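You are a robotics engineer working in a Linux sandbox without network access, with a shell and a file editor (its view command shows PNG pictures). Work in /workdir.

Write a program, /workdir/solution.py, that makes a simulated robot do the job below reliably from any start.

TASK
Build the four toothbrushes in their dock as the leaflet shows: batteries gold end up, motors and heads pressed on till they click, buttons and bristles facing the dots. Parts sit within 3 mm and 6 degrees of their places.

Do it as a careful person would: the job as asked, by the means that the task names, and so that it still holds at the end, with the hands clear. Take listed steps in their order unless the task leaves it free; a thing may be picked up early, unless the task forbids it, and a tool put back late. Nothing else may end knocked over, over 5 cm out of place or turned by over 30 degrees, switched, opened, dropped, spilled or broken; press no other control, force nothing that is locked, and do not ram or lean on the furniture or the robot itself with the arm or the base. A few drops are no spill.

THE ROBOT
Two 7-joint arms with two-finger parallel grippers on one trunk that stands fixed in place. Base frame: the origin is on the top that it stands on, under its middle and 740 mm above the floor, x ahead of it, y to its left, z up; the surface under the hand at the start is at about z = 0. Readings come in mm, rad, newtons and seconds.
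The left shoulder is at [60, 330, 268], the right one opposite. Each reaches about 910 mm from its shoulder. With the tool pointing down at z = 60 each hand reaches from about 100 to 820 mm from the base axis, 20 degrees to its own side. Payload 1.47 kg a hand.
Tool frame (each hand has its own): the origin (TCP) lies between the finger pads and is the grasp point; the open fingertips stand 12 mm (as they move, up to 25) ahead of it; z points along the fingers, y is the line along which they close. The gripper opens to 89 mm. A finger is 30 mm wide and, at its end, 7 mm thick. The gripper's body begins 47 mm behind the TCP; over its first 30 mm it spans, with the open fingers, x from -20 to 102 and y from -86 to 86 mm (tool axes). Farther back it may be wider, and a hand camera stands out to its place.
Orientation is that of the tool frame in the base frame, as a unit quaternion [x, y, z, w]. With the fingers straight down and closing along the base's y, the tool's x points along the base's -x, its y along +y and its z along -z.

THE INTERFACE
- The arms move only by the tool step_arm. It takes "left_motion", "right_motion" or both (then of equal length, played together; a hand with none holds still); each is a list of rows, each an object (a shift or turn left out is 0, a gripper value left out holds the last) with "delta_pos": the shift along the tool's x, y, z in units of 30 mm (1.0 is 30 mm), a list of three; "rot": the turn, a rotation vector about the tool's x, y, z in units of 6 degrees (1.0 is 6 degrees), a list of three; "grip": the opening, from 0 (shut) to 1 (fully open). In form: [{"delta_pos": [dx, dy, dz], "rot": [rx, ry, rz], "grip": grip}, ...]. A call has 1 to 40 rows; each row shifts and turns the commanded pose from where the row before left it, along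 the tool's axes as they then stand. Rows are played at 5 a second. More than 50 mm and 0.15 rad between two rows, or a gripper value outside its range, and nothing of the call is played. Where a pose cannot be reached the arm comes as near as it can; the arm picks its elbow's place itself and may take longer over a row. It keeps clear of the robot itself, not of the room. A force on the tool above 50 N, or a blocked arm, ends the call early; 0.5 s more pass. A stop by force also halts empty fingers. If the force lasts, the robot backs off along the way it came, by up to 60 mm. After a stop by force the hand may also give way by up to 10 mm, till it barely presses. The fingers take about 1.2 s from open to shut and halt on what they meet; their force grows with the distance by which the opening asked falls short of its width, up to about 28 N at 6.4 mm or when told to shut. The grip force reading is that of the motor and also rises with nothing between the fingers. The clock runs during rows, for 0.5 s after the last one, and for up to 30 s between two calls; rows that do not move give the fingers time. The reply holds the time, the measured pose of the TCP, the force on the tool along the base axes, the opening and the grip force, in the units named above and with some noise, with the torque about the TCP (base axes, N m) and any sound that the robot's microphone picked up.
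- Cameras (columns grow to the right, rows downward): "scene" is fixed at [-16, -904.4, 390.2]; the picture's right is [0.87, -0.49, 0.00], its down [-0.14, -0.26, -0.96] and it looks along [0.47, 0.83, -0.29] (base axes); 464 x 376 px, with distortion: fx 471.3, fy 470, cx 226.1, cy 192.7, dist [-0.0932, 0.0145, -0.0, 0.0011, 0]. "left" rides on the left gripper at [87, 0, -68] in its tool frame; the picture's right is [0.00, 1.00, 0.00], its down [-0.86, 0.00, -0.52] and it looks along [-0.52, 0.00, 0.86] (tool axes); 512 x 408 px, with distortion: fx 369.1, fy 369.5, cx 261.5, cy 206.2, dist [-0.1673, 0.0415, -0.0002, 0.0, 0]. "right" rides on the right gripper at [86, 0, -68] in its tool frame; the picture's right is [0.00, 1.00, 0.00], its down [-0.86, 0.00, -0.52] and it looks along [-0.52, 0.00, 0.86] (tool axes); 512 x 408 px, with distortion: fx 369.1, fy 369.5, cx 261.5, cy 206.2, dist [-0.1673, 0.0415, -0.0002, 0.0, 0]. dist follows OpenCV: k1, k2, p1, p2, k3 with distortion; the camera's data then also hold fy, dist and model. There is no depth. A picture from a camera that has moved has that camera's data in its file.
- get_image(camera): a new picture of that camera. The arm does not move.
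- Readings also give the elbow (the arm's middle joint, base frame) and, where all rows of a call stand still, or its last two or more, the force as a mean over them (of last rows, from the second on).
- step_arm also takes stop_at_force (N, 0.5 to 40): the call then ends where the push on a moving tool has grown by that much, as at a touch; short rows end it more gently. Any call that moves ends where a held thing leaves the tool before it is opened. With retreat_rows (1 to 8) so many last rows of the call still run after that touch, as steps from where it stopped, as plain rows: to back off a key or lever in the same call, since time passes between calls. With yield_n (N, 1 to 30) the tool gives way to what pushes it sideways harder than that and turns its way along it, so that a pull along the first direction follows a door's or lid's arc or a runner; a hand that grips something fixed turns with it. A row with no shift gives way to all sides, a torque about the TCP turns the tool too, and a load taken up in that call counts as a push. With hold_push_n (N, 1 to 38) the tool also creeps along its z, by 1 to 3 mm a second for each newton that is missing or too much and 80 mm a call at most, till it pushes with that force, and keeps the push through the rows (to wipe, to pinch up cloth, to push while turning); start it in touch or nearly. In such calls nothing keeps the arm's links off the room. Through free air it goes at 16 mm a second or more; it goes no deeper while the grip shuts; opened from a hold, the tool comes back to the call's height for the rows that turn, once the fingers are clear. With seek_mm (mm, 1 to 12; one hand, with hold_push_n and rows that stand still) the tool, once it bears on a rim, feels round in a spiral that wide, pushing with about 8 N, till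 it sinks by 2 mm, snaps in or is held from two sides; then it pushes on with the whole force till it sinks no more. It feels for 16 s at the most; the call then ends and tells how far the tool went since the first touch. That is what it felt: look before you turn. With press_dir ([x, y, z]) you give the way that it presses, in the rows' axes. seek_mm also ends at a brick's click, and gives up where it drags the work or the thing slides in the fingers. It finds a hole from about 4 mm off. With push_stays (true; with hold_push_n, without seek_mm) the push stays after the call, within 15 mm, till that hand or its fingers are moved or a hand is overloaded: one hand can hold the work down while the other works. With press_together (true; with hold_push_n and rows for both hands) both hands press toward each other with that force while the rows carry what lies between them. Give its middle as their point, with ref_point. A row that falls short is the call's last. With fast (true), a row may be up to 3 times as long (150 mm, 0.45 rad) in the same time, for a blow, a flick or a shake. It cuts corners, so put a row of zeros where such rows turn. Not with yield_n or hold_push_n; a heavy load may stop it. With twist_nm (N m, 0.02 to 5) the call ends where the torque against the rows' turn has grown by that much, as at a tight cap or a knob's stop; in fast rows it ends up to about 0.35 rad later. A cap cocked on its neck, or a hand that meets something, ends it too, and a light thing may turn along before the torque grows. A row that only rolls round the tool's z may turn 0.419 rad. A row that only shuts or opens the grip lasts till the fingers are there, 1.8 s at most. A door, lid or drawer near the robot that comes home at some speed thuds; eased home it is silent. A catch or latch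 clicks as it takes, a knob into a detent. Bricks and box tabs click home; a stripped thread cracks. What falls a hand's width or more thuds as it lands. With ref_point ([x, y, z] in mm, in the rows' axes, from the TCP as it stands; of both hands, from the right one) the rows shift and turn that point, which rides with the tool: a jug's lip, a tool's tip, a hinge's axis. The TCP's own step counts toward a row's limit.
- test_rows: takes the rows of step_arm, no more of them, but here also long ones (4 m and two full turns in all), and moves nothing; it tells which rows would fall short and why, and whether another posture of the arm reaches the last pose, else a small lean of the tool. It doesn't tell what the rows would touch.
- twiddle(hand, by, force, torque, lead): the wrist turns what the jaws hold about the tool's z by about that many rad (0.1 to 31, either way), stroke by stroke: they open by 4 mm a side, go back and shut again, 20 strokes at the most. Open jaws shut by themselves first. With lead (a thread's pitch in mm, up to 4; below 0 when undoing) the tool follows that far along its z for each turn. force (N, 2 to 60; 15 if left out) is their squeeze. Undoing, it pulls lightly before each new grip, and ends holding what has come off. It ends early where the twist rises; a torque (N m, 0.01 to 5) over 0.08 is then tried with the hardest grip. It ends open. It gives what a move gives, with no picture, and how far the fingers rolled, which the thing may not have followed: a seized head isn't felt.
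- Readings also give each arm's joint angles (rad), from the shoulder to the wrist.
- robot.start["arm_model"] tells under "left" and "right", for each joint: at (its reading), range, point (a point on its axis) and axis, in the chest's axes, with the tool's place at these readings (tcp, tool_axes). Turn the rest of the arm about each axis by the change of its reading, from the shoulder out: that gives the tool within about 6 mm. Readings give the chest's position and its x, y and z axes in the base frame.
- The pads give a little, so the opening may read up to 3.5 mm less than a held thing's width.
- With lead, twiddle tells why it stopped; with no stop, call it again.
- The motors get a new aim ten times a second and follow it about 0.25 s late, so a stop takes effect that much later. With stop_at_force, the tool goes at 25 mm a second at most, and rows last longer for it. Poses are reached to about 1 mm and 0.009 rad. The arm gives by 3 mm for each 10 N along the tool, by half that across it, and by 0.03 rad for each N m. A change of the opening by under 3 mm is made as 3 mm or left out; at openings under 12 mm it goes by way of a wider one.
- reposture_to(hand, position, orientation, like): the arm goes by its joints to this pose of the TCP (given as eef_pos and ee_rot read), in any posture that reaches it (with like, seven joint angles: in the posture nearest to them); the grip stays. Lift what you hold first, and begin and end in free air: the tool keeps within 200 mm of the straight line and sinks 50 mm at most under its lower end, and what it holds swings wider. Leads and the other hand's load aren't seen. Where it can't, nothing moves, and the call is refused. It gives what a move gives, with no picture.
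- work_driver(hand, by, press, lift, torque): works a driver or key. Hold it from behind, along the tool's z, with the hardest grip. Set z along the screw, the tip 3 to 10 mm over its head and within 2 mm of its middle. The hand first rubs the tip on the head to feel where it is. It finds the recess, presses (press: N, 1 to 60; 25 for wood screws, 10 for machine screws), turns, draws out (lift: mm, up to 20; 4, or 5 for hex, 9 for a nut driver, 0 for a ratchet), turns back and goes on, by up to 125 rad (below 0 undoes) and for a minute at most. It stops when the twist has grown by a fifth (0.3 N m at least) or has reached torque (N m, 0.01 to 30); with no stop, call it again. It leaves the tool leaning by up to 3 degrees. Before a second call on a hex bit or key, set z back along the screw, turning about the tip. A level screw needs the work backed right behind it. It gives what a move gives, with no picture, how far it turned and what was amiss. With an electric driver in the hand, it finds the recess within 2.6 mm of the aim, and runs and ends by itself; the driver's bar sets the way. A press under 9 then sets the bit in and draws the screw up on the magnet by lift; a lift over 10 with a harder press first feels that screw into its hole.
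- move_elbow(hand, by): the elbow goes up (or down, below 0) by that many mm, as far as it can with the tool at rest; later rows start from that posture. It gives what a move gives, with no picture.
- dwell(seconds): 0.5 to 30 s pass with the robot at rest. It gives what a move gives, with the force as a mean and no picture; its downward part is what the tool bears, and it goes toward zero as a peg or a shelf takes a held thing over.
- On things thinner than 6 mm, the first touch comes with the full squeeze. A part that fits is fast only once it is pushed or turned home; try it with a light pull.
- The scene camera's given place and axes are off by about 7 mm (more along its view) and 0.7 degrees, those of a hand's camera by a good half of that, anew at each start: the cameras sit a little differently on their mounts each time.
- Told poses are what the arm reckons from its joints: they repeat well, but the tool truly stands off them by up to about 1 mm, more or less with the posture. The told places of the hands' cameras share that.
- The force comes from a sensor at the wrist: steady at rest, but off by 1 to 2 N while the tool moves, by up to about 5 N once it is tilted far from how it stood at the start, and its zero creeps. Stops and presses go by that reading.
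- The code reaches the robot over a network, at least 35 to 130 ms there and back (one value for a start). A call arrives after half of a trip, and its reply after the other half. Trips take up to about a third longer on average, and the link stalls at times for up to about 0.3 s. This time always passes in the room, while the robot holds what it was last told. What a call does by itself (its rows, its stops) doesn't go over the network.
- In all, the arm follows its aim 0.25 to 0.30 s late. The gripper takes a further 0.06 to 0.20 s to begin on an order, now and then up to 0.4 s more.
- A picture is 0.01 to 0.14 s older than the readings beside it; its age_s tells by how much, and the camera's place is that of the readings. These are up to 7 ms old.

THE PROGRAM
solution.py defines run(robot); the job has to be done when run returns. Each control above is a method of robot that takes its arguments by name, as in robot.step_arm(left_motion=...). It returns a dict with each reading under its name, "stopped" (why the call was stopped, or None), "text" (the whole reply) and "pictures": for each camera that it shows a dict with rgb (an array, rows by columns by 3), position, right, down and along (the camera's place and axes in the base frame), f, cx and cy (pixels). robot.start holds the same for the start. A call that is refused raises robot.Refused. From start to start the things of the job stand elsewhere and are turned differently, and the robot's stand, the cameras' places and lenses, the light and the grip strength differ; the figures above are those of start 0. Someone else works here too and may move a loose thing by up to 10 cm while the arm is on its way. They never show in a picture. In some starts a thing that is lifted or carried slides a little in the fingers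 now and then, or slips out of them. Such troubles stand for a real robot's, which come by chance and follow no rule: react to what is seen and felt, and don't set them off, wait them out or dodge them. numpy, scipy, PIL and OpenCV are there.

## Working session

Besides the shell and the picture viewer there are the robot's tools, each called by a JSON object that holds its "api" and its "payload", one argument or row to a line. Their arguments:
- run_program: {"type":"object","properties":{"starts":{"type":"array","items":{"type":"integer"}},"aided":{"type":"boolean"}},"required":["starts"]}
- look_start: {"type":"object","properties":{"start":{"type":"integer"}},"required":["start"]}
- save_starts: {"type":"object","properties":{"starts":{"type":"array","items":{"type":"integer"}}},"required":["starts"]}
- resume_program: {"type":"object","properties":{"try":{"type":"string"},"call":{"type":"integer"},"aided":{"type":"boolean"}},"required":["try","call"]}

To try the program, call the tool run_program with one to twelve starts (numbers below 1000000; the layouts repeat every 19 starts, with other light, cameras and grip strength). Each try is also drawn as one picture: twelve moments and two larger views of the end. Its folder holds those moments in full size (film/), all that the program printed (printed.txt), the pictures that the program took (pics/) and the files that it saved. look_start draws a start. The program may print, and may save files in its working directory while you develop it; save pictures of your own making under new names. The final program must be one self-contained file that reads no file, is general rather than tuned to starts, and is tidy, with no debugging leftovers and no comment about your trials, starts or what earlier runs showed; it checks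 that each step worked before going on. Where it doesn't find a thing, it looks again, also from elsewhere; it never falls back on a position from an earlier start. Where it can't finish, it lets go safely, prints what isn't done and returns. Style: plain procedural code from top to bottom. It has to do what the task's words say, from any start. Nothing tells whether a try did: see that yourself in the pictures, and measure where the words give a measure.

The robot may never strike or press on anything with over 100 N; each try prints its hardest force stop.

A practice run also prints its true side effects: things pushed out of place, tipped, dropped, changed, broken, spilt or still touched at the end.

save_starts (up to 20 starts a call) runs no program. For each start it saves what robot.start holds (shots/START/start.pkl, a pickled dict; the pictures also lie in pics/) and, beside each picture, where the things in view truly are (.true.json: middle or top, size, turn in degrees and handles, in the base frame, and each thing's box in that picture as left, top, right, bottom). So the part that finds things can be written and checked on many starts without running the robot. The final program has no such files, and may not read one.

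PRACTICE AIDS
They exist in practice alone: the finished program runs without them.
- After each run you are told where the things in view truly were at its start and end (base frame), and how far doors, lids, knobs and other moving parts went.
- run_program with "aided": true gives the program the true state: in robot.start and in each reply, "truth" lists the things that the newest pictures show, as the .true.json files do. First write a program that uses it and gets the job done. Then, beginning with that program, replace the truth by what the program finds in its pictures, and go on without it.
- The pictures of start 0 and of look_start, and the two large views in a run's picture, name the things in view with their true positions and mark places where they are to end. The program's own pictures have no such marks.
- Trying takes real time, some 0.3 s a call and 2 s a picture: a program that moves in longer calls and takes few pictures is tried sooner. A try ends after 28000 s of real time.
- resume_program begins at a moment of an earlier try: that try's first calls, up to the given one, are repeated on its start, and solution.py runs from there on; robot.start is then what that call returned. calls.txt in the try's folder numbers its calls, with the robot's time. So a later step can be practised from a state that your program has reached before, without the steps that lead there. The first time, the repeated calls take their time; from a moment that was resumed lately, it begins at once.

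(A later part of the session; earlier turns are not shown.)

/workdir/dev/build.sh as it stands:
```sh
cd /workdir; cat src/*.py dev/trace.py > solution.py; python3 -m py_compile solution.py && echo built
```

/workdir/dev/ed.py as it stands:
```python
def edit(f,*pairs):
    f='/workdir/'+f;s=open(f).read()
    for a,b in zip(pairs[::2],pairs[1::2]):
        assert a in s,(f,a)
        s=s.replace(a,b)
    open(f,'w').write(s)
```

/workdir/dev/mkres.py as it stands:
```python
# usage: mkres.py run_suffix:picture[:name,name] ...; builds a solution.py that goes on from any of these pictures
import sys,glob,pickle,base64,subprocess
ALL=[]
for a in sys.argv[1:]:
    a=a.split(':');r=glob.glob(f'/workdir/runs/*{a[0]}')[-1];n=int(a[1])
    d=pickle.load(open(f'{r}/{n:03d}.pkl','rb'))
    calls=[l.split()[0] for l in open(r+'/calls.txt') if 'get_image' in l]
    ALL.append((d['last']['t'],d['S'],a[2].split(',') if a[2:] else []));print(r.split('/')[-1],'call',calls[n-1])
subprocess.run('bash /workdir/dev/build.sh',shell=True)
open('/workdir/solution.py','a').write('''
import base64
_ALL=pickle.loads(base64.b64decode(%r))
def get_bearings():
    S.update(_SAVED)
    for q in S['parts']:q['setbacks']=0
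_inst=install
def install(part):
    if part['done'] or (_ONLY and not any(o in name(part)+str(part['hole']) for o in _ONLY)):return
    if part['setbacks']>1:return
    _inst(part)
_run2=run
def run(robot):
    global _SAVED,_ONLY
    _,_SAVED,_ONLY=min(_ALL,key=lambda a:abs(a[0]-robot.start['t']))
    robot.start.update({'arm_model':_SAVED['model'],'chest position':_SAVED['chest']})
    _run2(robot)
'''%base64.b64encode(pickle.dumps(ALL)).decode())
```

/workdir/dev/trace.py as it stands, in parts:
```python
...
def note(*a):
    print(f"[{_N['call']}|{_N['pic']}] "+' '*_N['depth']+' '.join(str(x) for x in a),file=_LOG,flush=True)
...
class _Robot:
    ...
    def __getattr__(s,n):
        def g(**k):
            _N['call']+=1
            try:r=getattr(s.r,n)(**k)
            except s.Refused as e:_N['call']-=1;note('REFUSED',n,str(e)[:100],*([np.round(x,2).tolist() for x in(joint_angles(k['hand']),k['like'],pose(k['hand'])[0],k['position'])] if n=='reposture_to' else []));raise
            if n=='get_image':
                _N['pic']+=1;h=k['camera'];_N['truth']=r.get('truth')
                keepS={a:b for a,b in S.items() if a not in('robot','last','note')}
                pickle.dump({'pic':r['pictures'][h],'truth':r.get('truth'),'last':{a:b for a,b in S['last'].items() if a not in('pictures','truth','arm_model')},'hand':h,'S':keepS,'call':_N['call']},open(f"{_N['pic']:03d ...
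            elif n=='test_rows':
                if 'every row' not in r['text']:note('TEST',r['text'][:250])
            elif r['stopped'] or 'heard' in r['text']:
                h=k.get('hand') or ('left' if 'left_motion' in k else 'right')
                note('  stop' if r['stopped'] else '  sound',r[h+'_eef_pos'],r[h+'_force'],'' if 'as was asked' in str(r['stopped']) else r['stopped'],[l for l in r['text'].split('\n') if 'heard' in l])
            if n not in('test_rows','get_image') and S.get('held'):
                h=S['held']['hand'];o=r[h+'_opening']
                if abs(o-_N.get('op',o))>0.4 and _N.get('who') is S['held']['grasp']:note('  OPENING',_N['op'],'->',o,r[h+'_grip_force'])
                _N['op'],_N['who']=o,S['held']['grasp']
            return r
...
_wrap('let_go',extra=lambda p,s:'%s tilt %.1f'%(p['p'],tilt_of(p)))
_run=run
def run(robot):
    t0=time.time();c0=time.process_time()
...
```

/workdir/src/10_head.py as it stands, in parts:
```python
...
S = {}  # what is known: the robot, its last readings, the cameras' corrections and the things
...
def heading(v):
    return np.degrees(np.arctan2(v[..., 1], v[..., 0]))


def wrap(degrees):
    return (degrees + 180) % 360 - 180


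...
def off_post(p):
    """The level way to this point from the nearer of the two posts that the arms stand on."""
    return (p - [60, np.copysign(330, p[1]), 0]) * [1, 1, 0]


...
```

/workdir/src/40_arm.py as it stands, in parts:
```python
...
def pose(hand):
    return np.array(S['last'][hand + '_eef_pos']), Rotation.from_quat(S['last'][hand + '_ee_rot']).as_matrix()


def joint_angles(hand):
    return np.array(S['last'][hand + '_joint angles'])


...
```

```bash
cd /workdir && python3 - <<'E'
exec(open('dev/ed.py').read())
edit('dev/trace.py',"if 'every row' not in r['text']:note('TEST',r['text'][:250])","if 'every row' not in r['text']:note('TEST',_N.get('goal',''),r['text'].split('short:')[-1][:250].replace('the arm would meet ','').replace('posture','post.').replace(' reaches the last pose',''))",
"_run=run\n","""_move,_inr=move,in_reach
def _rel(p,R):return 'p%s r %.0f yaw %.0f pitch %.0f'%(p,np.linalg.norm(off_post(p)),wrap(heading(R[:,1])-90-heading(off_post(p))),np.degrees(np.arcsin(R[2,0])))
def in_reach(h,p,R):
    _N['goal']=h[0]+' '+_rel(p,R)+' q'+str(joint_angles(h));return _inr(h,p,R)
def move(h,p,R=None,*a,**k):
    r=_move(h,p,R,*a,**k)
    if not r and np.linalg.norm(pose(h)[0]-p)>2.4:note('  SHORT',h[0],_rel(p,pose(h)[1]),'by',pose(h)[0]-p,joint_angles(h),S['last']['text'][:90].replace('\\n',' '))
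    return r
_run=run
""")
E
python3 dev/mkres.py "024_start94:155:green ring,battery" "024_start81:167:yellow ring" "024_start86:171:green ring"
```

```text
built
024_start94 call 1102
024_start81 call 1107
024_start86 call 1081
```

{"api": "resume_program", "payload": {
  "try": "024_start94",
  "call": 1102,
  "aided": true
}}

```text
start 94: the program ran to its end; ended at 2163 s after 235 calls; force stops 0; side effects: none; picture: runs/029_start94/film.png
truly, at the start (base frame, mm): blue brush handle middle [297.0, 353.0, 51.0], turned -24.0 degrees; toothbrush battery middle [247.0, 216.0, 37.0], turned -32.0 degrees; yellow name ring middle [259.0, -390.0, 17.0], turned -118.0 degrees; pink brush handle middle [377.0, 44.0, 51.0], turned -73.0 degrees; orange brush handle middle [388.0, 492.0, 12.0], turned 176.0 degrees; purple name ring middle [258.0, -222.0, 17.0], turned -94.0 degrees; teal brush handle middle [409.0, 250.0, 51.0], turned 104.0 degrees; toothbrush battery middle [267.0, 396.0, 37.0], turned -90.0 degrees; blue brush motor middle [495.0, -213.0, 13.0], turned 15.0 degrees; blue brush head middle [310.0, -294.0, 50.0], turned -90.0 degrees; pink brush motor middle [456.0, -360.0, 24.0], turned 168.0 degrees; pink brush head middle [310.0, -170.0, 50.0], turned -90.0 degrees; orange brush motor middle [469.0, -158.0, 24.0], turned 150.0 degrees; orange brush head middle [310.0, -356.0, 50.0], turned -90.0 degrees; teal brush motor middle [357.0, -389.0, 24.0], turned 178.0 degrees; teal brush head middle [310.0, -232.0, 50.0], turned -90.0 degrees
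truly, at the end (base frame, mm): blue brush handle middle [280.0, 111.0, 59.0], turned -27.0 degrees; yellow name ring middle [280.0, 110.0, 149.0], turned -118.0 degrees; pink brush handle middle [280.0, 50.0, 59.0], turned -75.0 degrees; orange brush handle middle [279.0, -9.0, 59.0], turned 80.0 degrees; toothbrush battery middle [126.0, 257.0, 7.0], turned 88.0 degrees; purple name ring middle [258.0, -222.0, 17.0], turned -94.0 degrees; teal brush handle middle [280.0, -70.0, 59.0], turned 103.0 degrees; blue brush motor middle [280.0, 111.0, 135.0], turned -89.0 degrees; blue brush head middle [310.0, -294.0, 50.0], turned -90.0 degrees; pink brush motor middle [280.0, 50.0, 135.0], turned -89.0 degrees; pink brush head middle [310.0, -170.0, 50.0], turned -90.0 degrees; orange brush motor middle [469.0, -158.0, 24.0], turned 150.0 degrees; orange brush head middle [310.0, -356.0, 50.0], turned -90.0 degrees; teal brush motor middle [280.0, -70.0, 135.0], turned -88.0 degrees; teal brush head middle [310.0, -232.0, 50.0], turned -90.0 degrees
Setback: there is no way to grip the gold battery
Setback: the fingers missed the gold battery
Setback: the fingers missed the green ring
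Setback: there is no way to grip the green ring
Not done: yellow ring of brush 1, blue head of brush 1, green ring of brush 2, pink head of brush 2, gold battery of brush 3, orange motor of brush 3, purple ring of brush 3, orange head of brush 3, red ring of brush 4, teal head of brush 4
```

```bash
cd /workdir; ls runs | tail -1; grep -vE "inspect|install|recover|shows" runs/$(ls runs | tail -1)/log.txt | cut -c1-280 | head -70
```

```text
029_start94
[29|3]   refine gold battery (view,view,view) -> None score 0.43 mid [124.6 256.    6.7] tilt 90 head 178 T[2.1 0.9 0.3] tilt 90 yaw 88.0
[40|3]   TEST l p[139.3 255.4  81.8] r 109 yaw -139 pitch -30 q[ 1.4 -1.4 -0.9  2.9 -0.4  1.8  1.2]  row 3 (row 3: the robot's body; short by 22.0 mm and 0.0 rad; no clear post. from here; it does with the tool turned by [-0.017, -0.262, 0.0] rad about the base axes)
[48|3]   TEST l p[141.8 255.3  29.3] r 111 yaw 40 pitch 45 q[ 1.3 -0.4 -1.1  2.8 -0.1  1.3 -2.7]  row 2 (row 2: the robot's body; short by 21.0 mm and 0.0 rad; another post. of the arm)
[58|3]   TEST l p[135.3 255.6  26.5] r 106 yaw 42 pitch 60 q[-1.   0.5  1.2  2.6 -0.2  1.4 -2.6]  row 2 (row 2: the robot's body; short by 19.0 mm and 0.0 rad; no clear post. from here; it does with the tool turned by [-0.122, 0.0, 0.227] rad about the base axes)
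[66|3]   TEST r p[155.1 254.8 170. ] r 121 yaw 36 pitch 53 q[ 1.   0.7 -0.1  1.4  0.8  1.7 -2.3]  row 3 (row 3: the other arm; short by 25.0 mm and 0.0 rad; no clear post. from here; it does with the tool turned by [0.017, 0.262, 0.0] rad about the base axes)
[69|3]   TEST r p[155.5 254.8 170. ] r 122 yaw -144 pitch -22 q[ 1.2  0.5 -0.   1.6  0.4  1.3  1. ]  row 2, 3 (row 2: the other arm; short by 13.0 mm and 0.0 rad; no clear post. from here; it does with the tool turned by [0.017, 0.524, 0.0] rad about the base axes)
[71|3]   TEST r p[139.3 255.4 170. ] r 109 yaw -139 pitch -30 q[ 1.1  0.5 -0.   1.6  0.5  1.3  1. ]  row 3, 4 (row 3: the other arm; short by 21.0 mm and 0.0 rad; no clear post. from here; it does with the tool turned by [0.017, 0.524, 0.0] rad about the base axes)
[74|3]   TEST r p[168.2 254.3 170. ] r 132 yaw 33 pitch 45 q[ 1.   0.7 -0.1  1.3  0.7  1.6 -2.3]  row 2, 3 (row 2: the other arm; short by 4.0 mm and 0.0 rad; no clear post. from here; it does with the tool turned by [0.017, 0.262, 0.0] rad about the base axes)
[80|3]   TEST r p[135.3 255.6  26.5] r 106 yaw 42 pitch 60 q[ 0.7  1.1  0.5  1.2  0.5  1.4 -2.2]  row 2 (row 2: the robot's body; short by 19.0 mm and 0.0 rad; no clear post. from here; it does with the tool turned by [-0.017, -0.262, 0.0] rad about the base axes)
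[80|3]   TROUBLE pick there is no way to grip the gold battery
[110|6]   refine gold battery (view,view,view) -> None score 0.44 mid [124.7 256.    6.7] tilt 91 head 178 T[2.1 1.  0.3] tilt 90 yaw 88.0
[120|6]   TEST l p[143.9 255.2  81.5] r 112 yaw -141 pitch -30 q[ 0.  -0.9  0.3  2.9  0.3  1.7  0.1]  row 3 (row 3: the robot's body; short by 22.0 mm and 0.0 rad; no clear post. from here; it does with the tool turned by [0.157, -0.192, -0.087] rad about the base axes)
[130|7]   refine gold battery (view) 1 -> None score 0.44 mid [124.7 256.3   6.7] tilt 91 head 178 T[2.1 0.6 0.3] tilt 90 yaw 88.0
[132|7]     SHORT l p[141.8 255.8  29.3] r 110 yaw 40 pitch 45 by [ 5.1 -0.5 17.9] [ 1.4 -0.3 -1.2  2.9 -0.   1.1 -2.8] t: 1975.2 left_eef_pos: [146.9, 255.3, 47.2] left_ee_rot: [0.015, 0.924, 0.005, -0.382] le
[133|7]   TROUBLE pick the fingers missed the gold battery
[158|10]   refine green ring (view,view,view) -> None score 0.70 mid [  80.6 -257.6    4.5] tilt 0 head 0 T[0.4 1.6 0.5] tilt 0 yaw 146.0
[174|11]   refine green ring (view) 1 -> None score 0.70 mid [  80.9 -257.     4.5] tilt 0 head 0 T[0.1 1.  0.5] tilt 0 yaw 146.0
[177|11]     SHORT r p[  85.4 -240.7   26.4] r 93 yaw 1 pitch 60 by [1.8 7.1 7.6] [ 2.6  0.8 -1.2  2.6  0.6  1.5  2.5] t: 2050.8 left_eef_pos: [369.8, 639.7, 380.1] left_ee_rot: [-0.706, 0.708, -0.001, 0.001] 
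[178|11]   TROUBLE pick the fingers missed the green ring
[199|14]   refine green ring (view,view,view) -> None score 0.69 mid [  80.6 -257.6    4.5] tilt 0 head 0 T[0.4 1.6 0.5] tilt 0 yaw 146.0
[213|14]   TEST r p[  85.  -241.2   26.4] r 92 yaw 1 pitch 60 q[ 2.7  0.8 -1.3  2.5  0.5  1.6  2.6]  row 2 (row 2: the robot's body; short by 11.0 mm and 0.0 rad; another post. of the arm)
[229|14]   TEST l p[  85.  -241.2   26.4] r 92 yaw 1 pitch 60 q[ 1.8  0.8 -0.6  2.4 -0.6 -1.2  0.4]  row 2 (row 2: the robot's body; short by 13.0 mm and 0.0 rad; another post. of the arm)
[229|14]   TROUBLE pick there is no way to grip the green ring
[235|14] END real 237 cpu 32 sim 2163
```

```bash
cd /workdir; wc -l src/*.py; cat src/10_head.py src/40_arm.py
```

```text
  183 src/10_head.py
  210 src/20_pictures.py
  413 src/30_find.py
  298 src/40_arm.py
  152 src/50_look.py
  192 src/60_plan.py
  295 src/70_steps.py
   37 src/90_run.py
 1780 total
"""Builds four toothbrushes in their dock, in the order of the leaflet.

Lengths are in mm and angles in degrees, in the base frame unless a name says otherwise.
A pose is a point p and a rotation matrix R. A part's p is the middle of its lower end,
its z axis runs to its upper end, and its x axis points to the button or the bristles.
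"""
import itertools
from collections import namedtuple

import cv2
import numpy as np
from scipy.optimize import least_squares, linear_sum_assignment
from scipy.spatial.distance import cdist
from scipy.spatial.transform import Rotation

# ---------------------------------------------------------------- the things

COLOURS = ('blue', 'pink', 'orange', 'teal')
RING_FOR = {'blue': 'yellow', 'pink': 'green', 'orange': 'purple', 'teal': 'red'}

# A part is a row of cylinders. 'ends' tells which of their end faces show, 'shift' moves one off the axis,
# and 'box' makes it a box with these half widths.
Band = namedtuple('Band', 'low high radius paint ends shift box', defaults=(None, (False, True), (0, 0), None))
BOTH, LOWER, NEITHER = (True, True), (True, False), (False, False)
SHAPES = {
    'handle': [Band(0, 78, 12.5, 'own', BOTH)],
    'battery': [Band(0, 34.5, 7, 'black', LOWER), Band(34.5, 48.5, 7, 'gold')],
    'motor': [Band(0, 36.3, 12.4, 'own', LOWER), Band(36.3, 44.4, 12.4, 'white'), Band(46, 55, 5.5), Band(55, 74, 1.7)],
    'ring': [Band(0, 9, 10.3, 'own', BOTH)],
    'head': [Band(0, 10, 6.5, 'own', LOWER), Band(10, 17.5, 6.5, 'white', NEITHER), Band(17.5, 48, 4.7, 'white', NEITHER),
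             Band(47, 74.5, 4.5, shift=(-0.3, 0), box=(2, 5.3)), Band(54, 73.5, 5.5, 'own', shift=(6.7, 0), box=(4.1, 4.8))],
}
BORES = {'handle': [Band(78, 78, 8)], 'ring': [Band(9, 9, 6.2)], 'battery': [Band(50, 50, 2.6)]}
BODY = {'handle': 78, 'battery': 48.5, 'motor': 46, 'ring': 9, 'head': 76}  # the length that a part rests on
BUTTON = 24  # how far up the motor its button is

# How a part is gripped: its width, the stretch that the pads may bear on, and how far above its lower end
# the pads should best end and must end at least for it to go into its place; and where its button is.
Grip = namedtuple('Grip', 'width low high best least button', defaults=[None])
GRIPS = {'handle': Grip(25, 15, 78, 45, 14), 'battery': Grip(14, 10, 48, 28, 14), 'motor': Grip(25, 8, 46, 22, 5, BUTTON),
         'ring': Grip(20.6, 0, 9, 1.5, -1), 'head': Grip(11.5, 48, 76, 34, 20)}
HOVER = 50  # how far above a grip the hand takes its last look

# Heights at a part's place: of its seat, of the rim that it must pass, of what the fingers would meet
# and of the top of all that stands there; and what shows of the thing that takes it.
Place = namedtuple('Place', 'seat rim shoulder top target')
PLACES = {
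    'handle': Place(20, 48, 48, 48, [Band(48, 48, 13.3)]),
    'battery': Place(62, 98, 98, 98, [Band(60, 98, 12.5), Band(98, 98, 8)]),
    'motor': Place(98, 111, 98, 112, [Band(70, 98, 12.5, ends=NEITHER), Band(98, 110.5, 7)]),
    'ring': Place(144, 154, 144, 172, [Band(125, 144, 12.5), Band(144, 154, 5.5), Band(154, 172, 1.7)]),
    'head': Place(154, 172, 153, 172, [Band(135, 144, 12.5, ends=NEITHER), Band(144, 153, 10.3), Band(154, 172, 1.7)]),
}

# The dock's frame lies on its top, amid the holes; the dots are toward its -x.
HOLES = np.array([[0, 90., 0], [0, 30, 0], [0, -30, 0], [0, -90, 0]])
DOTS = HOLES - [34, 0, 0]
BOARD_TOP, DOCK_TOP = 12, 48
LEAFLET_WIDTH, LEAFLET_HEIGHT, LEAFLET_LEAN = 420, 265, 0.466
CLUTTER = 92  # no loose part stands taller
# The battery cups, ring pegs and head pegs, in the frame of the board's top.
FIXTURES = [Band(0, height, radius, shift=(x, side * y)) for y in (190, 252, 314, 376)
            for x, side, radius, height in ((-45, 1, 12.7, 12), (-85, -1, 5, 9), (0, -1, 2, 16))]
# The robot's own body: the flanges of the two posts that the arms stand on, the foot between them,
# and balls (x, y, z, radius) for the room round the posts that the robot keeps its hands out of.
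FLANGES = [Band(0, 14, 62.5, shift=(60, y)) for y in (-330, 330)]
FOOT = [Band(0, 110, 55), Band(0, 110, 40, shift=(45, 0))]
POSTS = [[60, y, z, 48] if z < 100 else [66, y, z, 62] for y in (-330, 330) for z in range(0, 280, 15)]
POSTS += [[72 + 48 * np.cos(angle), y + 48 * np.sin(angle), z, 20]
          for y in (-330, 330) for z in (45, 60, 75, 90) for angle in np.radians(range(0, 360, 15))]

# The ranges of hue, saturation and value of each paint in white light.
PAINTS = {
    'blue': ((211, 225), (.45, 1), (.2, 9)),
    'teal': ((163, 190), (.42, 1), (.2, 9)),
    'green': ((88, 135), (.32, 1), (.2, 9)),
    'purple': ((257, 285), (.32, 1), (.22, 9)),
    'pink': ((-32, -3), (.24, .42), (.38, 9)),
    'red': ((-5, 8), (.52, 1), (.26, 9)),
    'orange': ((16, 24), (.60, 1), (.28, 9)),
    'yellow': ((45, 58), (.50, 1), (.5, 9)),
    'gold': ((36, 44), (.48, 1), (.3, 9)),
    'wood': ((27, 38), (.24, .5), (.45, 9)),
    'black': ((-180, 180), (0, 1), (0, .18)),
    'white': ((-180, 180), (0, .12), (.78, 9)),
}

FAINT, CLEAR = 0.13, 0.25  # scores of a part that may be there, and of one that is

S = {}  # what is known: the robot, its last readings, the cameras' corrections and the things
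RANDOM = np.random.default_rng(0)
SIDE, OTHER = {'left': 1, 'right': -1}, {'left': 'right', 'right': 'left'}
UP = np.array([0., 0, 1])
DOWN = np.diag([-1., 1, -1])
EYE = np.array([87., 0, -68])  # a hand's camera in its tool's frame


class Trouble(Exception):
    """A step did not work out."""


# ---------------------------------------------------------------- geometry

def unit(v):
    return v / np.maximum(np.linalg.norm(v, axis=-1, keepdims=True), 1e-9)


def turn(axis, radians):
    """Rotation matrices about one axis, for one angle or many."""
    k = np.cross(np.eye(3), unit(np.array(axis, float)))
    radians = np.asarray(radians, float)[..., None, None]
    return np.eye(3) + np.sin(radians) * k + (1 - np.cos(radians)) * (k @ k)


def about_y(degrees):
    return turn([0, 1, 0], np.radians(degrees))


def about_z(degrees):
    return turn(UP, np.radians(degrees))


def heading(v):
    return np.degrees(np.arctan2(v[..., 1], v[..., 0]))


def wrap(degrees):
    return (degrees + 180) % 360 - 180


def circle(n):
    return about_z(np.arange(n) * 360 / n)[:, :, 0]


def grid(*ranges):
    return np.stack(np.meshgrid(*ranges, indexing='ij'), -1).astype(float)


def ground(X):
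    """Height of what lies under these points: table, board or dock."""
    on_board = (np.abs((X - S['board'][0]) @ S['board'][1])[..., :2] < [157, 422]).all(-1)
    on_dock = (np.abs((X - S['dock'][0]) @ S['dock'][1] + [8, 0, 0])[..., :2] < [42, 125]).all(-1)
    return np.where(on_dock, DOCK_TOP, on_board * BOARD_TOP)


def off_post(p):
    """The level way to this point from the nearer of the two posts that the arms stand on."""
    return (p - [60, np.copysign(330, p[1]), 0]) * [1, 1, 0]


def middle(part):
    return part['p'] + part['R'][:, 2] * BODY[part['kind']] / 2


def tilt_of(part):
    return np.degrees(np.arccos(np.clip(part['R'][2, 2], -1, 1)))


def name(part):
    return f"{part['colour']} {part['kind']}"


def others(part=None):
    """The parts whose places are known, but for this one."""
    return [other for other in S['parts'] if other['state'] in ('loose', 'docked') and other is not part]


def in_front(part):
    """The known parts that may hide this one: all others but those of its own brush in the dock."""
    return [other for other in others(part) if part['state'] == 'loose' or other['state'] == 'loose' or other['hole'] != part['hole']]


def climb(score, x, spread, rounds, brood=20):
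    """Improves each row of x by random steps that shrink; gives the rows and their scores."""
    rows = np.arange(len(x))
    for k in range(rounds):
        steps = RANDOM.normal(size=(len(x), brood, x.shape[1])) * (np.arange(brood) > 0)[:, None]
        trial = x[:, None] + steps * spread[:, None] * 0.75 ** k
        scores = score(trial.reshape(-1, x.shape[1])).reshape(len(x), brood)
        x = trial[rows, scores.argmax(1)]
    return x, scores.max(1)


# ---------------------------------------------------------------- what is in the way

def surface(p, R, bands):
    """Points on these bands, about 3 mm apart."""
    points = []
    for band in bands:
        rim = band.radius * circle(max(6, round(2 * band.radius)))
        for z in np.linspace(band.low, band.high, round((band.high - band.low) / 3) + 2):
            points.append(rim + [*band.shift, z])
        points += [rim[::2] / 2 + [*band.shift, z] for z in (band.low, band.high)]
    return np.concatenate(points) @ R.T + p


def top_edges(frame, xs, ys):
    along_x, along_y = grid(np.arange(*xs, 3), ys, [0]), grid(xs, np.arange(*ys, 3), [0])
    return np.r_[along_x.reshape(-1, 3), along_y.reshape(-1, 3)] @ frame[1].T + frame[0]


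def arm_balls(hand, q):
    """Balls (x, y, z, radius) for each posture: those that fill the upper arm, the elbow and the wrist."""
    p, R, joints, axes = forward(hand, q)
    joints, axes = joints.swapaxes(0, 1), axes.swapaxes(0, 1) * SIDE[hand]
    upper_arm = [joints[1] - side * axes[1] - far * axes[2] for side, far in
                 ((0, 0), (35, 0), (68, 0), (68, 40), (68, 80), (68, 118), (35, 118), (0, 118), (0, 160), (0, 200), (0, 245))]
    elbow = list(np.linspace(joints[3] + 65 * axes[3], joints[4] + 260 * axes[4], 4)) + [joints[3]]
    elbow += [joints[4] + back * axes[4] for back in (170, 215)]
    wrist = [joints[4] + back * axes[4] + side * axes[5] for back, side in ((125, 0), (100, 40), (50, 45), (0, 45), (0, 0))]
    wrist += [p - R[:, :, 2] * back for back in (175, 210, 245, 270)]
    return [np.insert(np.stack(centres, 1), 3, 46, axis=2) for centres in (upper_arm, elbow, wrist)]


def whole_arm(hand):
    """Balls round this arm as it stands, from the shoulder to the fingers, with room to spare."""
    p, R = pose(hand)
    gripper = np.c_[np.array([[0, 0, -20], [0, 0, -70], [0, 0, -120], EYE]) @ R.T + p, np.full(4, 55)]
    return np.concatenate([balls[0] for balls in arm_balls(hand, joint_angles(hand)[None])] + [gripper]) + [0, 0, 0, 18]


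def obstacles(hand, spot=None, but=None):
    """Balls on all that the hand must not touch; they lie closer together round the spot."""
    points = [surface(part['p'], part['R'], SHAPES[part['kind']]) for part in others(but)]
    points += [top_edges(S['dock'], (-50, 34), (-125, 125)), top_edges(S['board'], (-155, 155), (-420, 420))]
    points += [surface(*S['board'], FIXTURES), surface(0, np.eye(3), FLANGES)]
    sheet = grid([0], np.arange(-LEAFLET_WIDTH / 2 - 6, LEAFLET_WIDTH / 2 + 7, 3), np.arange(0, LEAFLET_HEIGHT + 6, 3))
    sheet[..., 0] = LEAFLET_LEAN * sheet[..., 2] - 2
    points += [sheet.reshape(-1, 3) @ S['leaflet'][1].T + S['leaflet'][0]]
    points += [np.c_[cloth, np.full(len(cloth), z)] for cloth in S['cloths'] for z in (5, 20, 35, 50)]
    points = np.concatenate(points)
    keep = np.arange(len(points)) % 7 == 0
    if spot is not None:
        keep |= np.linalg.norm(points - spot, axis=1) < 70
    foot = [[*band.shift, z, band.radius] for band in FOOT for z in range(0, band.high, 15)]
    return np.concatenate([np.c_[points[keep], np.zeros(keep.sum())], whole_arm(OTHER[hand]), foot, POSTS])


def gripper_boxes(opening):
    """The gripper as boxes in the tool's frame: lower corners, upper corners and the room that each wants."""
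    half, tip = opening / 2, fingertip(opening)
    fingers = [((-15, half, tip - 40), (15, half + 7, tip), 0), ((-9, half, tip - 42), (9, half + 13, tip - 10), 0),
               ((-12, half, tip - 60), (12, half + 30, tip - 38), 1), ((-10, 0, -90), (10, 52 + 0.4 * opening, -35), 2)]
    boxes = fingers + [((a[0], -b[1], a[2]), (b[0], -a[1], b[2]), room) for a, b, room in fingers]
    boxes += [((-22, -51, -80), (34, 51, -47), 2), ((-38, -51, -160), (38, 51, -80), 3),
              ((-58, -18, -122), (-35, 18, -83), 3), ((35, -18, -110), (111, 18, -64), 5)]
    return [np.array(column, float) for column in zip(*boxes)]


def gripper_gap(p, R, boxes, balls):
    """The least distance between the gripper and the balls, up to 30 mm."""
    local = (balls[:, :3] - p) @ R
    near = (np.abs(local - [26, 0, -67]) < balls[:, 3:] + [115, 120, 123]).all(1)
    local = local[near, None]
    distance = np.linalg.norm(np.maximum(np.maximum(boxes[0] - local, local - boxes[1]), 0), axis=2)
    return (distance - balls[near, 3:] - boxes[2]).min(initial=30)


def ground_gap(p, R, boxes):
    """The gripper's least height over table, board and dock, for each of these points."""
    corners = np.array([[np.where(upper, high, low) for upper in itertools.product((0, 1), repeat=3)]
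                        for low, high in zip(*boxes[:2])]).reshape(-1, 3)
    X = p[:, None] + corners @ R.T
    return (X[..., 2] - ground(X) - np.repeat(boxes[2], 8)).min(1)


def ball_gap(these, those):
    return (cdist(these[:, :3], those[:, :3]) - these[:, 3:] - those[:, 3]).min()


def arm_is_clear(hand, q, balls):
    """Whether, in all these postures, the arm keeps clear of the balls and the hand clear of its own upper arm."""
    boxes = gripper_boxes(60)
    return all(ball_gap(np.r_[elbow, wrist], balls) > 8 and ball_gap(wrist, upper_arm) > 20 and gripper_gap(p, R, boxes, upper_arm) > 20
               for p, R, upper_arm, elbow, wrist in zip(*forward(hand, q)[:2], *arm_balls(hand, q)))


# ---------------------------------------------------------------- moving the arms

def call(control, **arguments):
    """Runs one of the robot's controls, keeps its readings and notes a click of the part at work."""
    S['last'] = getattr(S['robot'], control)(**arguments)
    if 'snap' in S['last']['text']:
        S['at_work']['clicked'] = True
    return S['last']


def pose(hand):
    return np.array(S['last'][hand + '_eef_pos']), Rotation.from_quat(S['last'][hand + '_ee_rot']).as_matrix()


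def joint_angles(hand):
    return np.array(S['last'][hand + '_joint angles'])


def opening_of(hand):
    return S['last'][hand + '_opening']


def holds(hand):
    return S['held'] is not None and S['held']['hand'] == hand


def forward(hand, q):
    """For each posture: the tool's pose, and a point and the axis of each joint."""
    model = S['model'][hand]
    R, shift = np.tile(np.eye(3), (len(q), 1, 1)), np.tile(S['chest'], (len(q), 1))
    points, axes = [], []
    for j, (point, axis) in enumerate(zip(model['point'], model['axis'])):
        points.append(R @ point + shift)
        axes.append(R @ axis)
        R = R @ turn(axis, q[:, j] - model['at'][j])
        shift = points[-1] - R @ point
    return R @ model['tcp'] + shift, R @ np.transpose(model['tool_axes']), np.stack(points, 1), np.stack(axes, 1)


def solve(hand, q, p, R, free=1, rounds=12):
    """Moves each posture's free joints till the tool has this pose; gives them and their room to the joints' limits."""
    for _ in range(rounds):
        tool_p, tool_R, points, axes = forward(hand, q)
        error = np.c_[(p - tool_p) / 300, Rotation.from_matrix(R @ tool_R.transpose(0, 2, 1)).as_rotvec()]
        J = np.concatenate([np.cross(axes, tool_p[:, None] - points) / 300, axes], 2).transpose(0, 2, 1) * free
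        step = (J.transpose(0, 2, 1) @ np.linalg.solve(J @ J.transpose(0, 2, 1) + np.eye(6) / 1000, error[..., None]))[..., 0]
        q = q + step / np.maximum(1, 2 * np.abs(step).max(1, keepdims=True))
    low, high = np.transpose(S['model'][hand]['range'])
    q = (q - (low + high) / 2 + np.pi) % (2 * np.pi) - np.pi + (low + high) / 2
    return q, np.where(np.linalg.norm(error, axis=1) < 0.002, np.minimum(q - low, high - q).min(1), -1)


def posture(hand, p, R, balls, back=0):
    """A good posture for the pose shifted by 'back', from which the tool can go on to the pose; or None."""
    model = S['model'][hand]
    wrist = p - 250 * R[:, 2] - model['point'][0] - S['chest']
    bearing = np.radians(heading(wrist)) * model['axis'][0][2]
    q = np.array([[bearing - 0.7 * swivel, -0.2, swivel, 2.1, *bend, 0] for swivel in np.arange(-1.5, 1.6, 0.5)
                  for bend in ((0, 1), (1.5, 1), (-1.5, 1), (0, -1))])
    _, tool_R, _, axes = forward(hand, q)
    q[:, 6] = np.arctan2((np.cross(tool_R[:, :, 0], R[:, 0]) * axes[:, 6]).sum(1), tool_R[:, :, 0] @ R[:, 0])
    lower, room = solve(hand, q, p, R, np.arange(7) != 2, 22)
    upper, upper_room = solve(hand, lower, p + back, R, 1, 6)
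    room = np.minimum.reduce([room, upper_room, 2 - np.abs(lower[:, 4]), np.abs(lower[:, 5]), lower[:, 1] + 1.3])
    cost = np.abs(lower[:, 2]) + 0.3 * np.abs(lower[:, 4]) + 5 * np.maximum(0.4 - room, 0)
    for i in np.argsort(cost):
        if room[i] > 0.08 and arm_is_clear(hand, np.array([lower[i], upper[i]]), balls):
            return upper[i]
    return None


def rows_to(hand, p, R, mm):
    start_p, start_R = pose(hand)
    spin = Rotation.from_matrix(start_R.T @ R).as_rotvec()
    count = int(max(np.linalg.norm(p - start_p) / mm, np.linalg.norm(spin) / 0.14)) + 1
    return [{'delta_pos': ((p - start_p) @ start_R @ turn(spin, np.linalg.norm(spin) * i / count) / count / 30).tolist(),
             'rot': (np.degrees(spin) / count / 6).tolist()} for i in range(count)]


def move(hand, p, R=None, mm=30, **options):
    """Moves the tool in a straight line, so many mm a row; tells whether something stopped it."""
    rows = rows_to(hand, p, pose(hand)[1] if R is None else R, mm)
    for i in range(0, len(rows), 40):
        if call('step_arm', **{hand + '_motion': rows[i:i + 40]}, **options)['stopped']:
            return True
    return False


def in_reach(hand, p, R):
    """Whether the arm can take the tool to this pose in a straight line."""
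    return 'every row is in reach' in S['robot'].test_rows(**{hand + '_motion': rows_to(hand, p, R, 30)})['text']


def glide(hand, p, R, **options):
    """Moves the tool in a straight line, if the arm can follow that; tells whether it got there."""
    if in_reach(hand, p, R):
        move(hand, p, R, **options)
        check_hold()
    return np.linalg.norm(pose(hand)[0] - p) < 8


def lift(hand, mm):
    move(hand, pose(hand)[0] + mm * UP)
    check_hold()


def settle(hand, p, R):
    """Brings the tool as near to a pose as the joints' friction allows."""
    move(hand, p, R, 5, stop_at_force=6)
    for _ in range(4):
        error = p - pose(hand)[0]
        if np.linalg.norm(error[:2]) < 0.3 or np.linalg.norm(error) > 3:
            break
        move(hand, pose(hand)[0] + 0.6 * error)


def set_opening(hand, mm):
    if abs(opening_of(hand) - mm) > 1.5:
        call('step_arm', **{hand + '_motion': [{'grip': min(mm / 89, 1)}]})


def path_is_clear(hand, path, balls):
    boxes = gripper_boxes(opening_of(hand))
    p, R, _, _ = forward(hand, path)
    for i in range(len(path)):
        gap = min(gripper_gap(p[i], R[i], boxes, balls), ground_gap(p[i:i + 1] - CLUTTER * UP, R[i], boxes)[0] + BOARD_TOP)
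        if holds(hand):
            load = S['held']['grasp']['in_hand']
            centres = (load[0] + np.linspace(0, 76, 7)[:, None] * load[1][:, 2]) @ R[i].T + p[i]
            gap = min(gap, ball_gap(np.c_[centres, np.full(7, 12)], balls), centres[:, 2].min() - CLUTTER)
        if gap < 15:
            return False
    return arm_is_clear(hand, path, balls)


def swing(hand, q):
    """Goes to a posture by the joints, in stretches that keep to the path that was checked; tells whether it got there."""
    start = joint_angles(hand)
    for goal in np.linspace(start, q, int(np.abs(q - start)[:6].max() / 0.9) + 2)[1:]:
        points, frames, _, _ = forward(hand, np.linspace(joint_angles(hand), goal, 7)[1:])
        try:
            call('reposture_to', hand=hand, position=points[-1].tolist(), like=goal.tolist(),
                 orientation=Rotation.from_matrix(frames[-1]).as_quat().tolist())
        except S['robot'].Refused:
            if not holds(hand) or not all(glide(hand, p, R) for p, R in zip(points, frames)):
                return False
        check_hold()
        if S['last']['stopped']:
            raise Trouble(f'the {hand} arm was stopped on its way')
    return True


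def way_out(p, level):
    """Points from p up to a level; from beside a post they also lead out into the open."""
    points = [p + max(level - p[2], 0) * UP]
    if np.linalg.norm(off_post(p)) < 185:
        points = [p + max(min(level, 170) - p[2], 0) * UP, points[0] + 200 * unit(off_post(p)) - off_post(p)]
    return [p] + [point for point in points if np.linalg.norm(point - p) > 1]


def travel(hand, p, R, back=0):
    """Goes up, across and down to a pose shifted by 'back', as low as is safe; tells whether it got there."""
    balls = obstacles(hand)
    q, (start_p, start_R) = posture(hand, p, R, balls, back), pose(hand)
    if q is None:
        return False
    for level in range(100, 451, 35):
        going, coming = way_out(start_p, level), way_out(p + back, level)[::-1]
        (first,), _ = solve(hand, joint_angles(hand)[None], going[-1], start_R)
        (last,), room = solve(hand, q[None], coming[0], R)
        if room[0] > 0.03 and path_is_clear(hand, np.linspace(first, last, int(np.abs(last - first).max() * 8) + 8), balls):
            for point in going[1:]:
                move(hand, point)
                check_hold()
            return (swing(hand, last) and np.linalg.norm(pose(hand)[0] - coming[0]) < 8
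                    and all(glide(hand, point, R, mm=20, stop_at_force=6) for point in coming[1:]))
    return False


def park(hand):
    """Takes an arm out of the way, to its own side."""
    p, R = np.array([370., 640 * SIDE[hand], 380]), about_z(90 * SIDE[hand]) @ DOWN
    for _ in range(3):
        if np.linalg.norm(pose(hand)[0] - p) < 10 or travel(hand, p, R):
            return
        start = pose(hand)[0]
        move(hand, start + 50 * UP + 25 * unit((p - start) * [1, 1, 0]), stop_at_force=6)
    raise Trouble(f'the {hand} arm finds no way back')


def reach(hand, p, R, back):
    """Takes the tool to a pose shifted by 'back', and tells whether it can go on from there to the pose."""
    park(OTHER[hand])
    return travel(hand, p, R, back) and in_reach(hand, p, R)


def check_hold():
    """Notices when the held part has left the fingers."""
    part = S['held']
    if part and opening_of(part['hand']) < part['grasp']['width'] - 4:
        part['state'], S['held'] = 'lost', None
        raise Trouble(f'the {name(part)} slipped out of the fingers')
```

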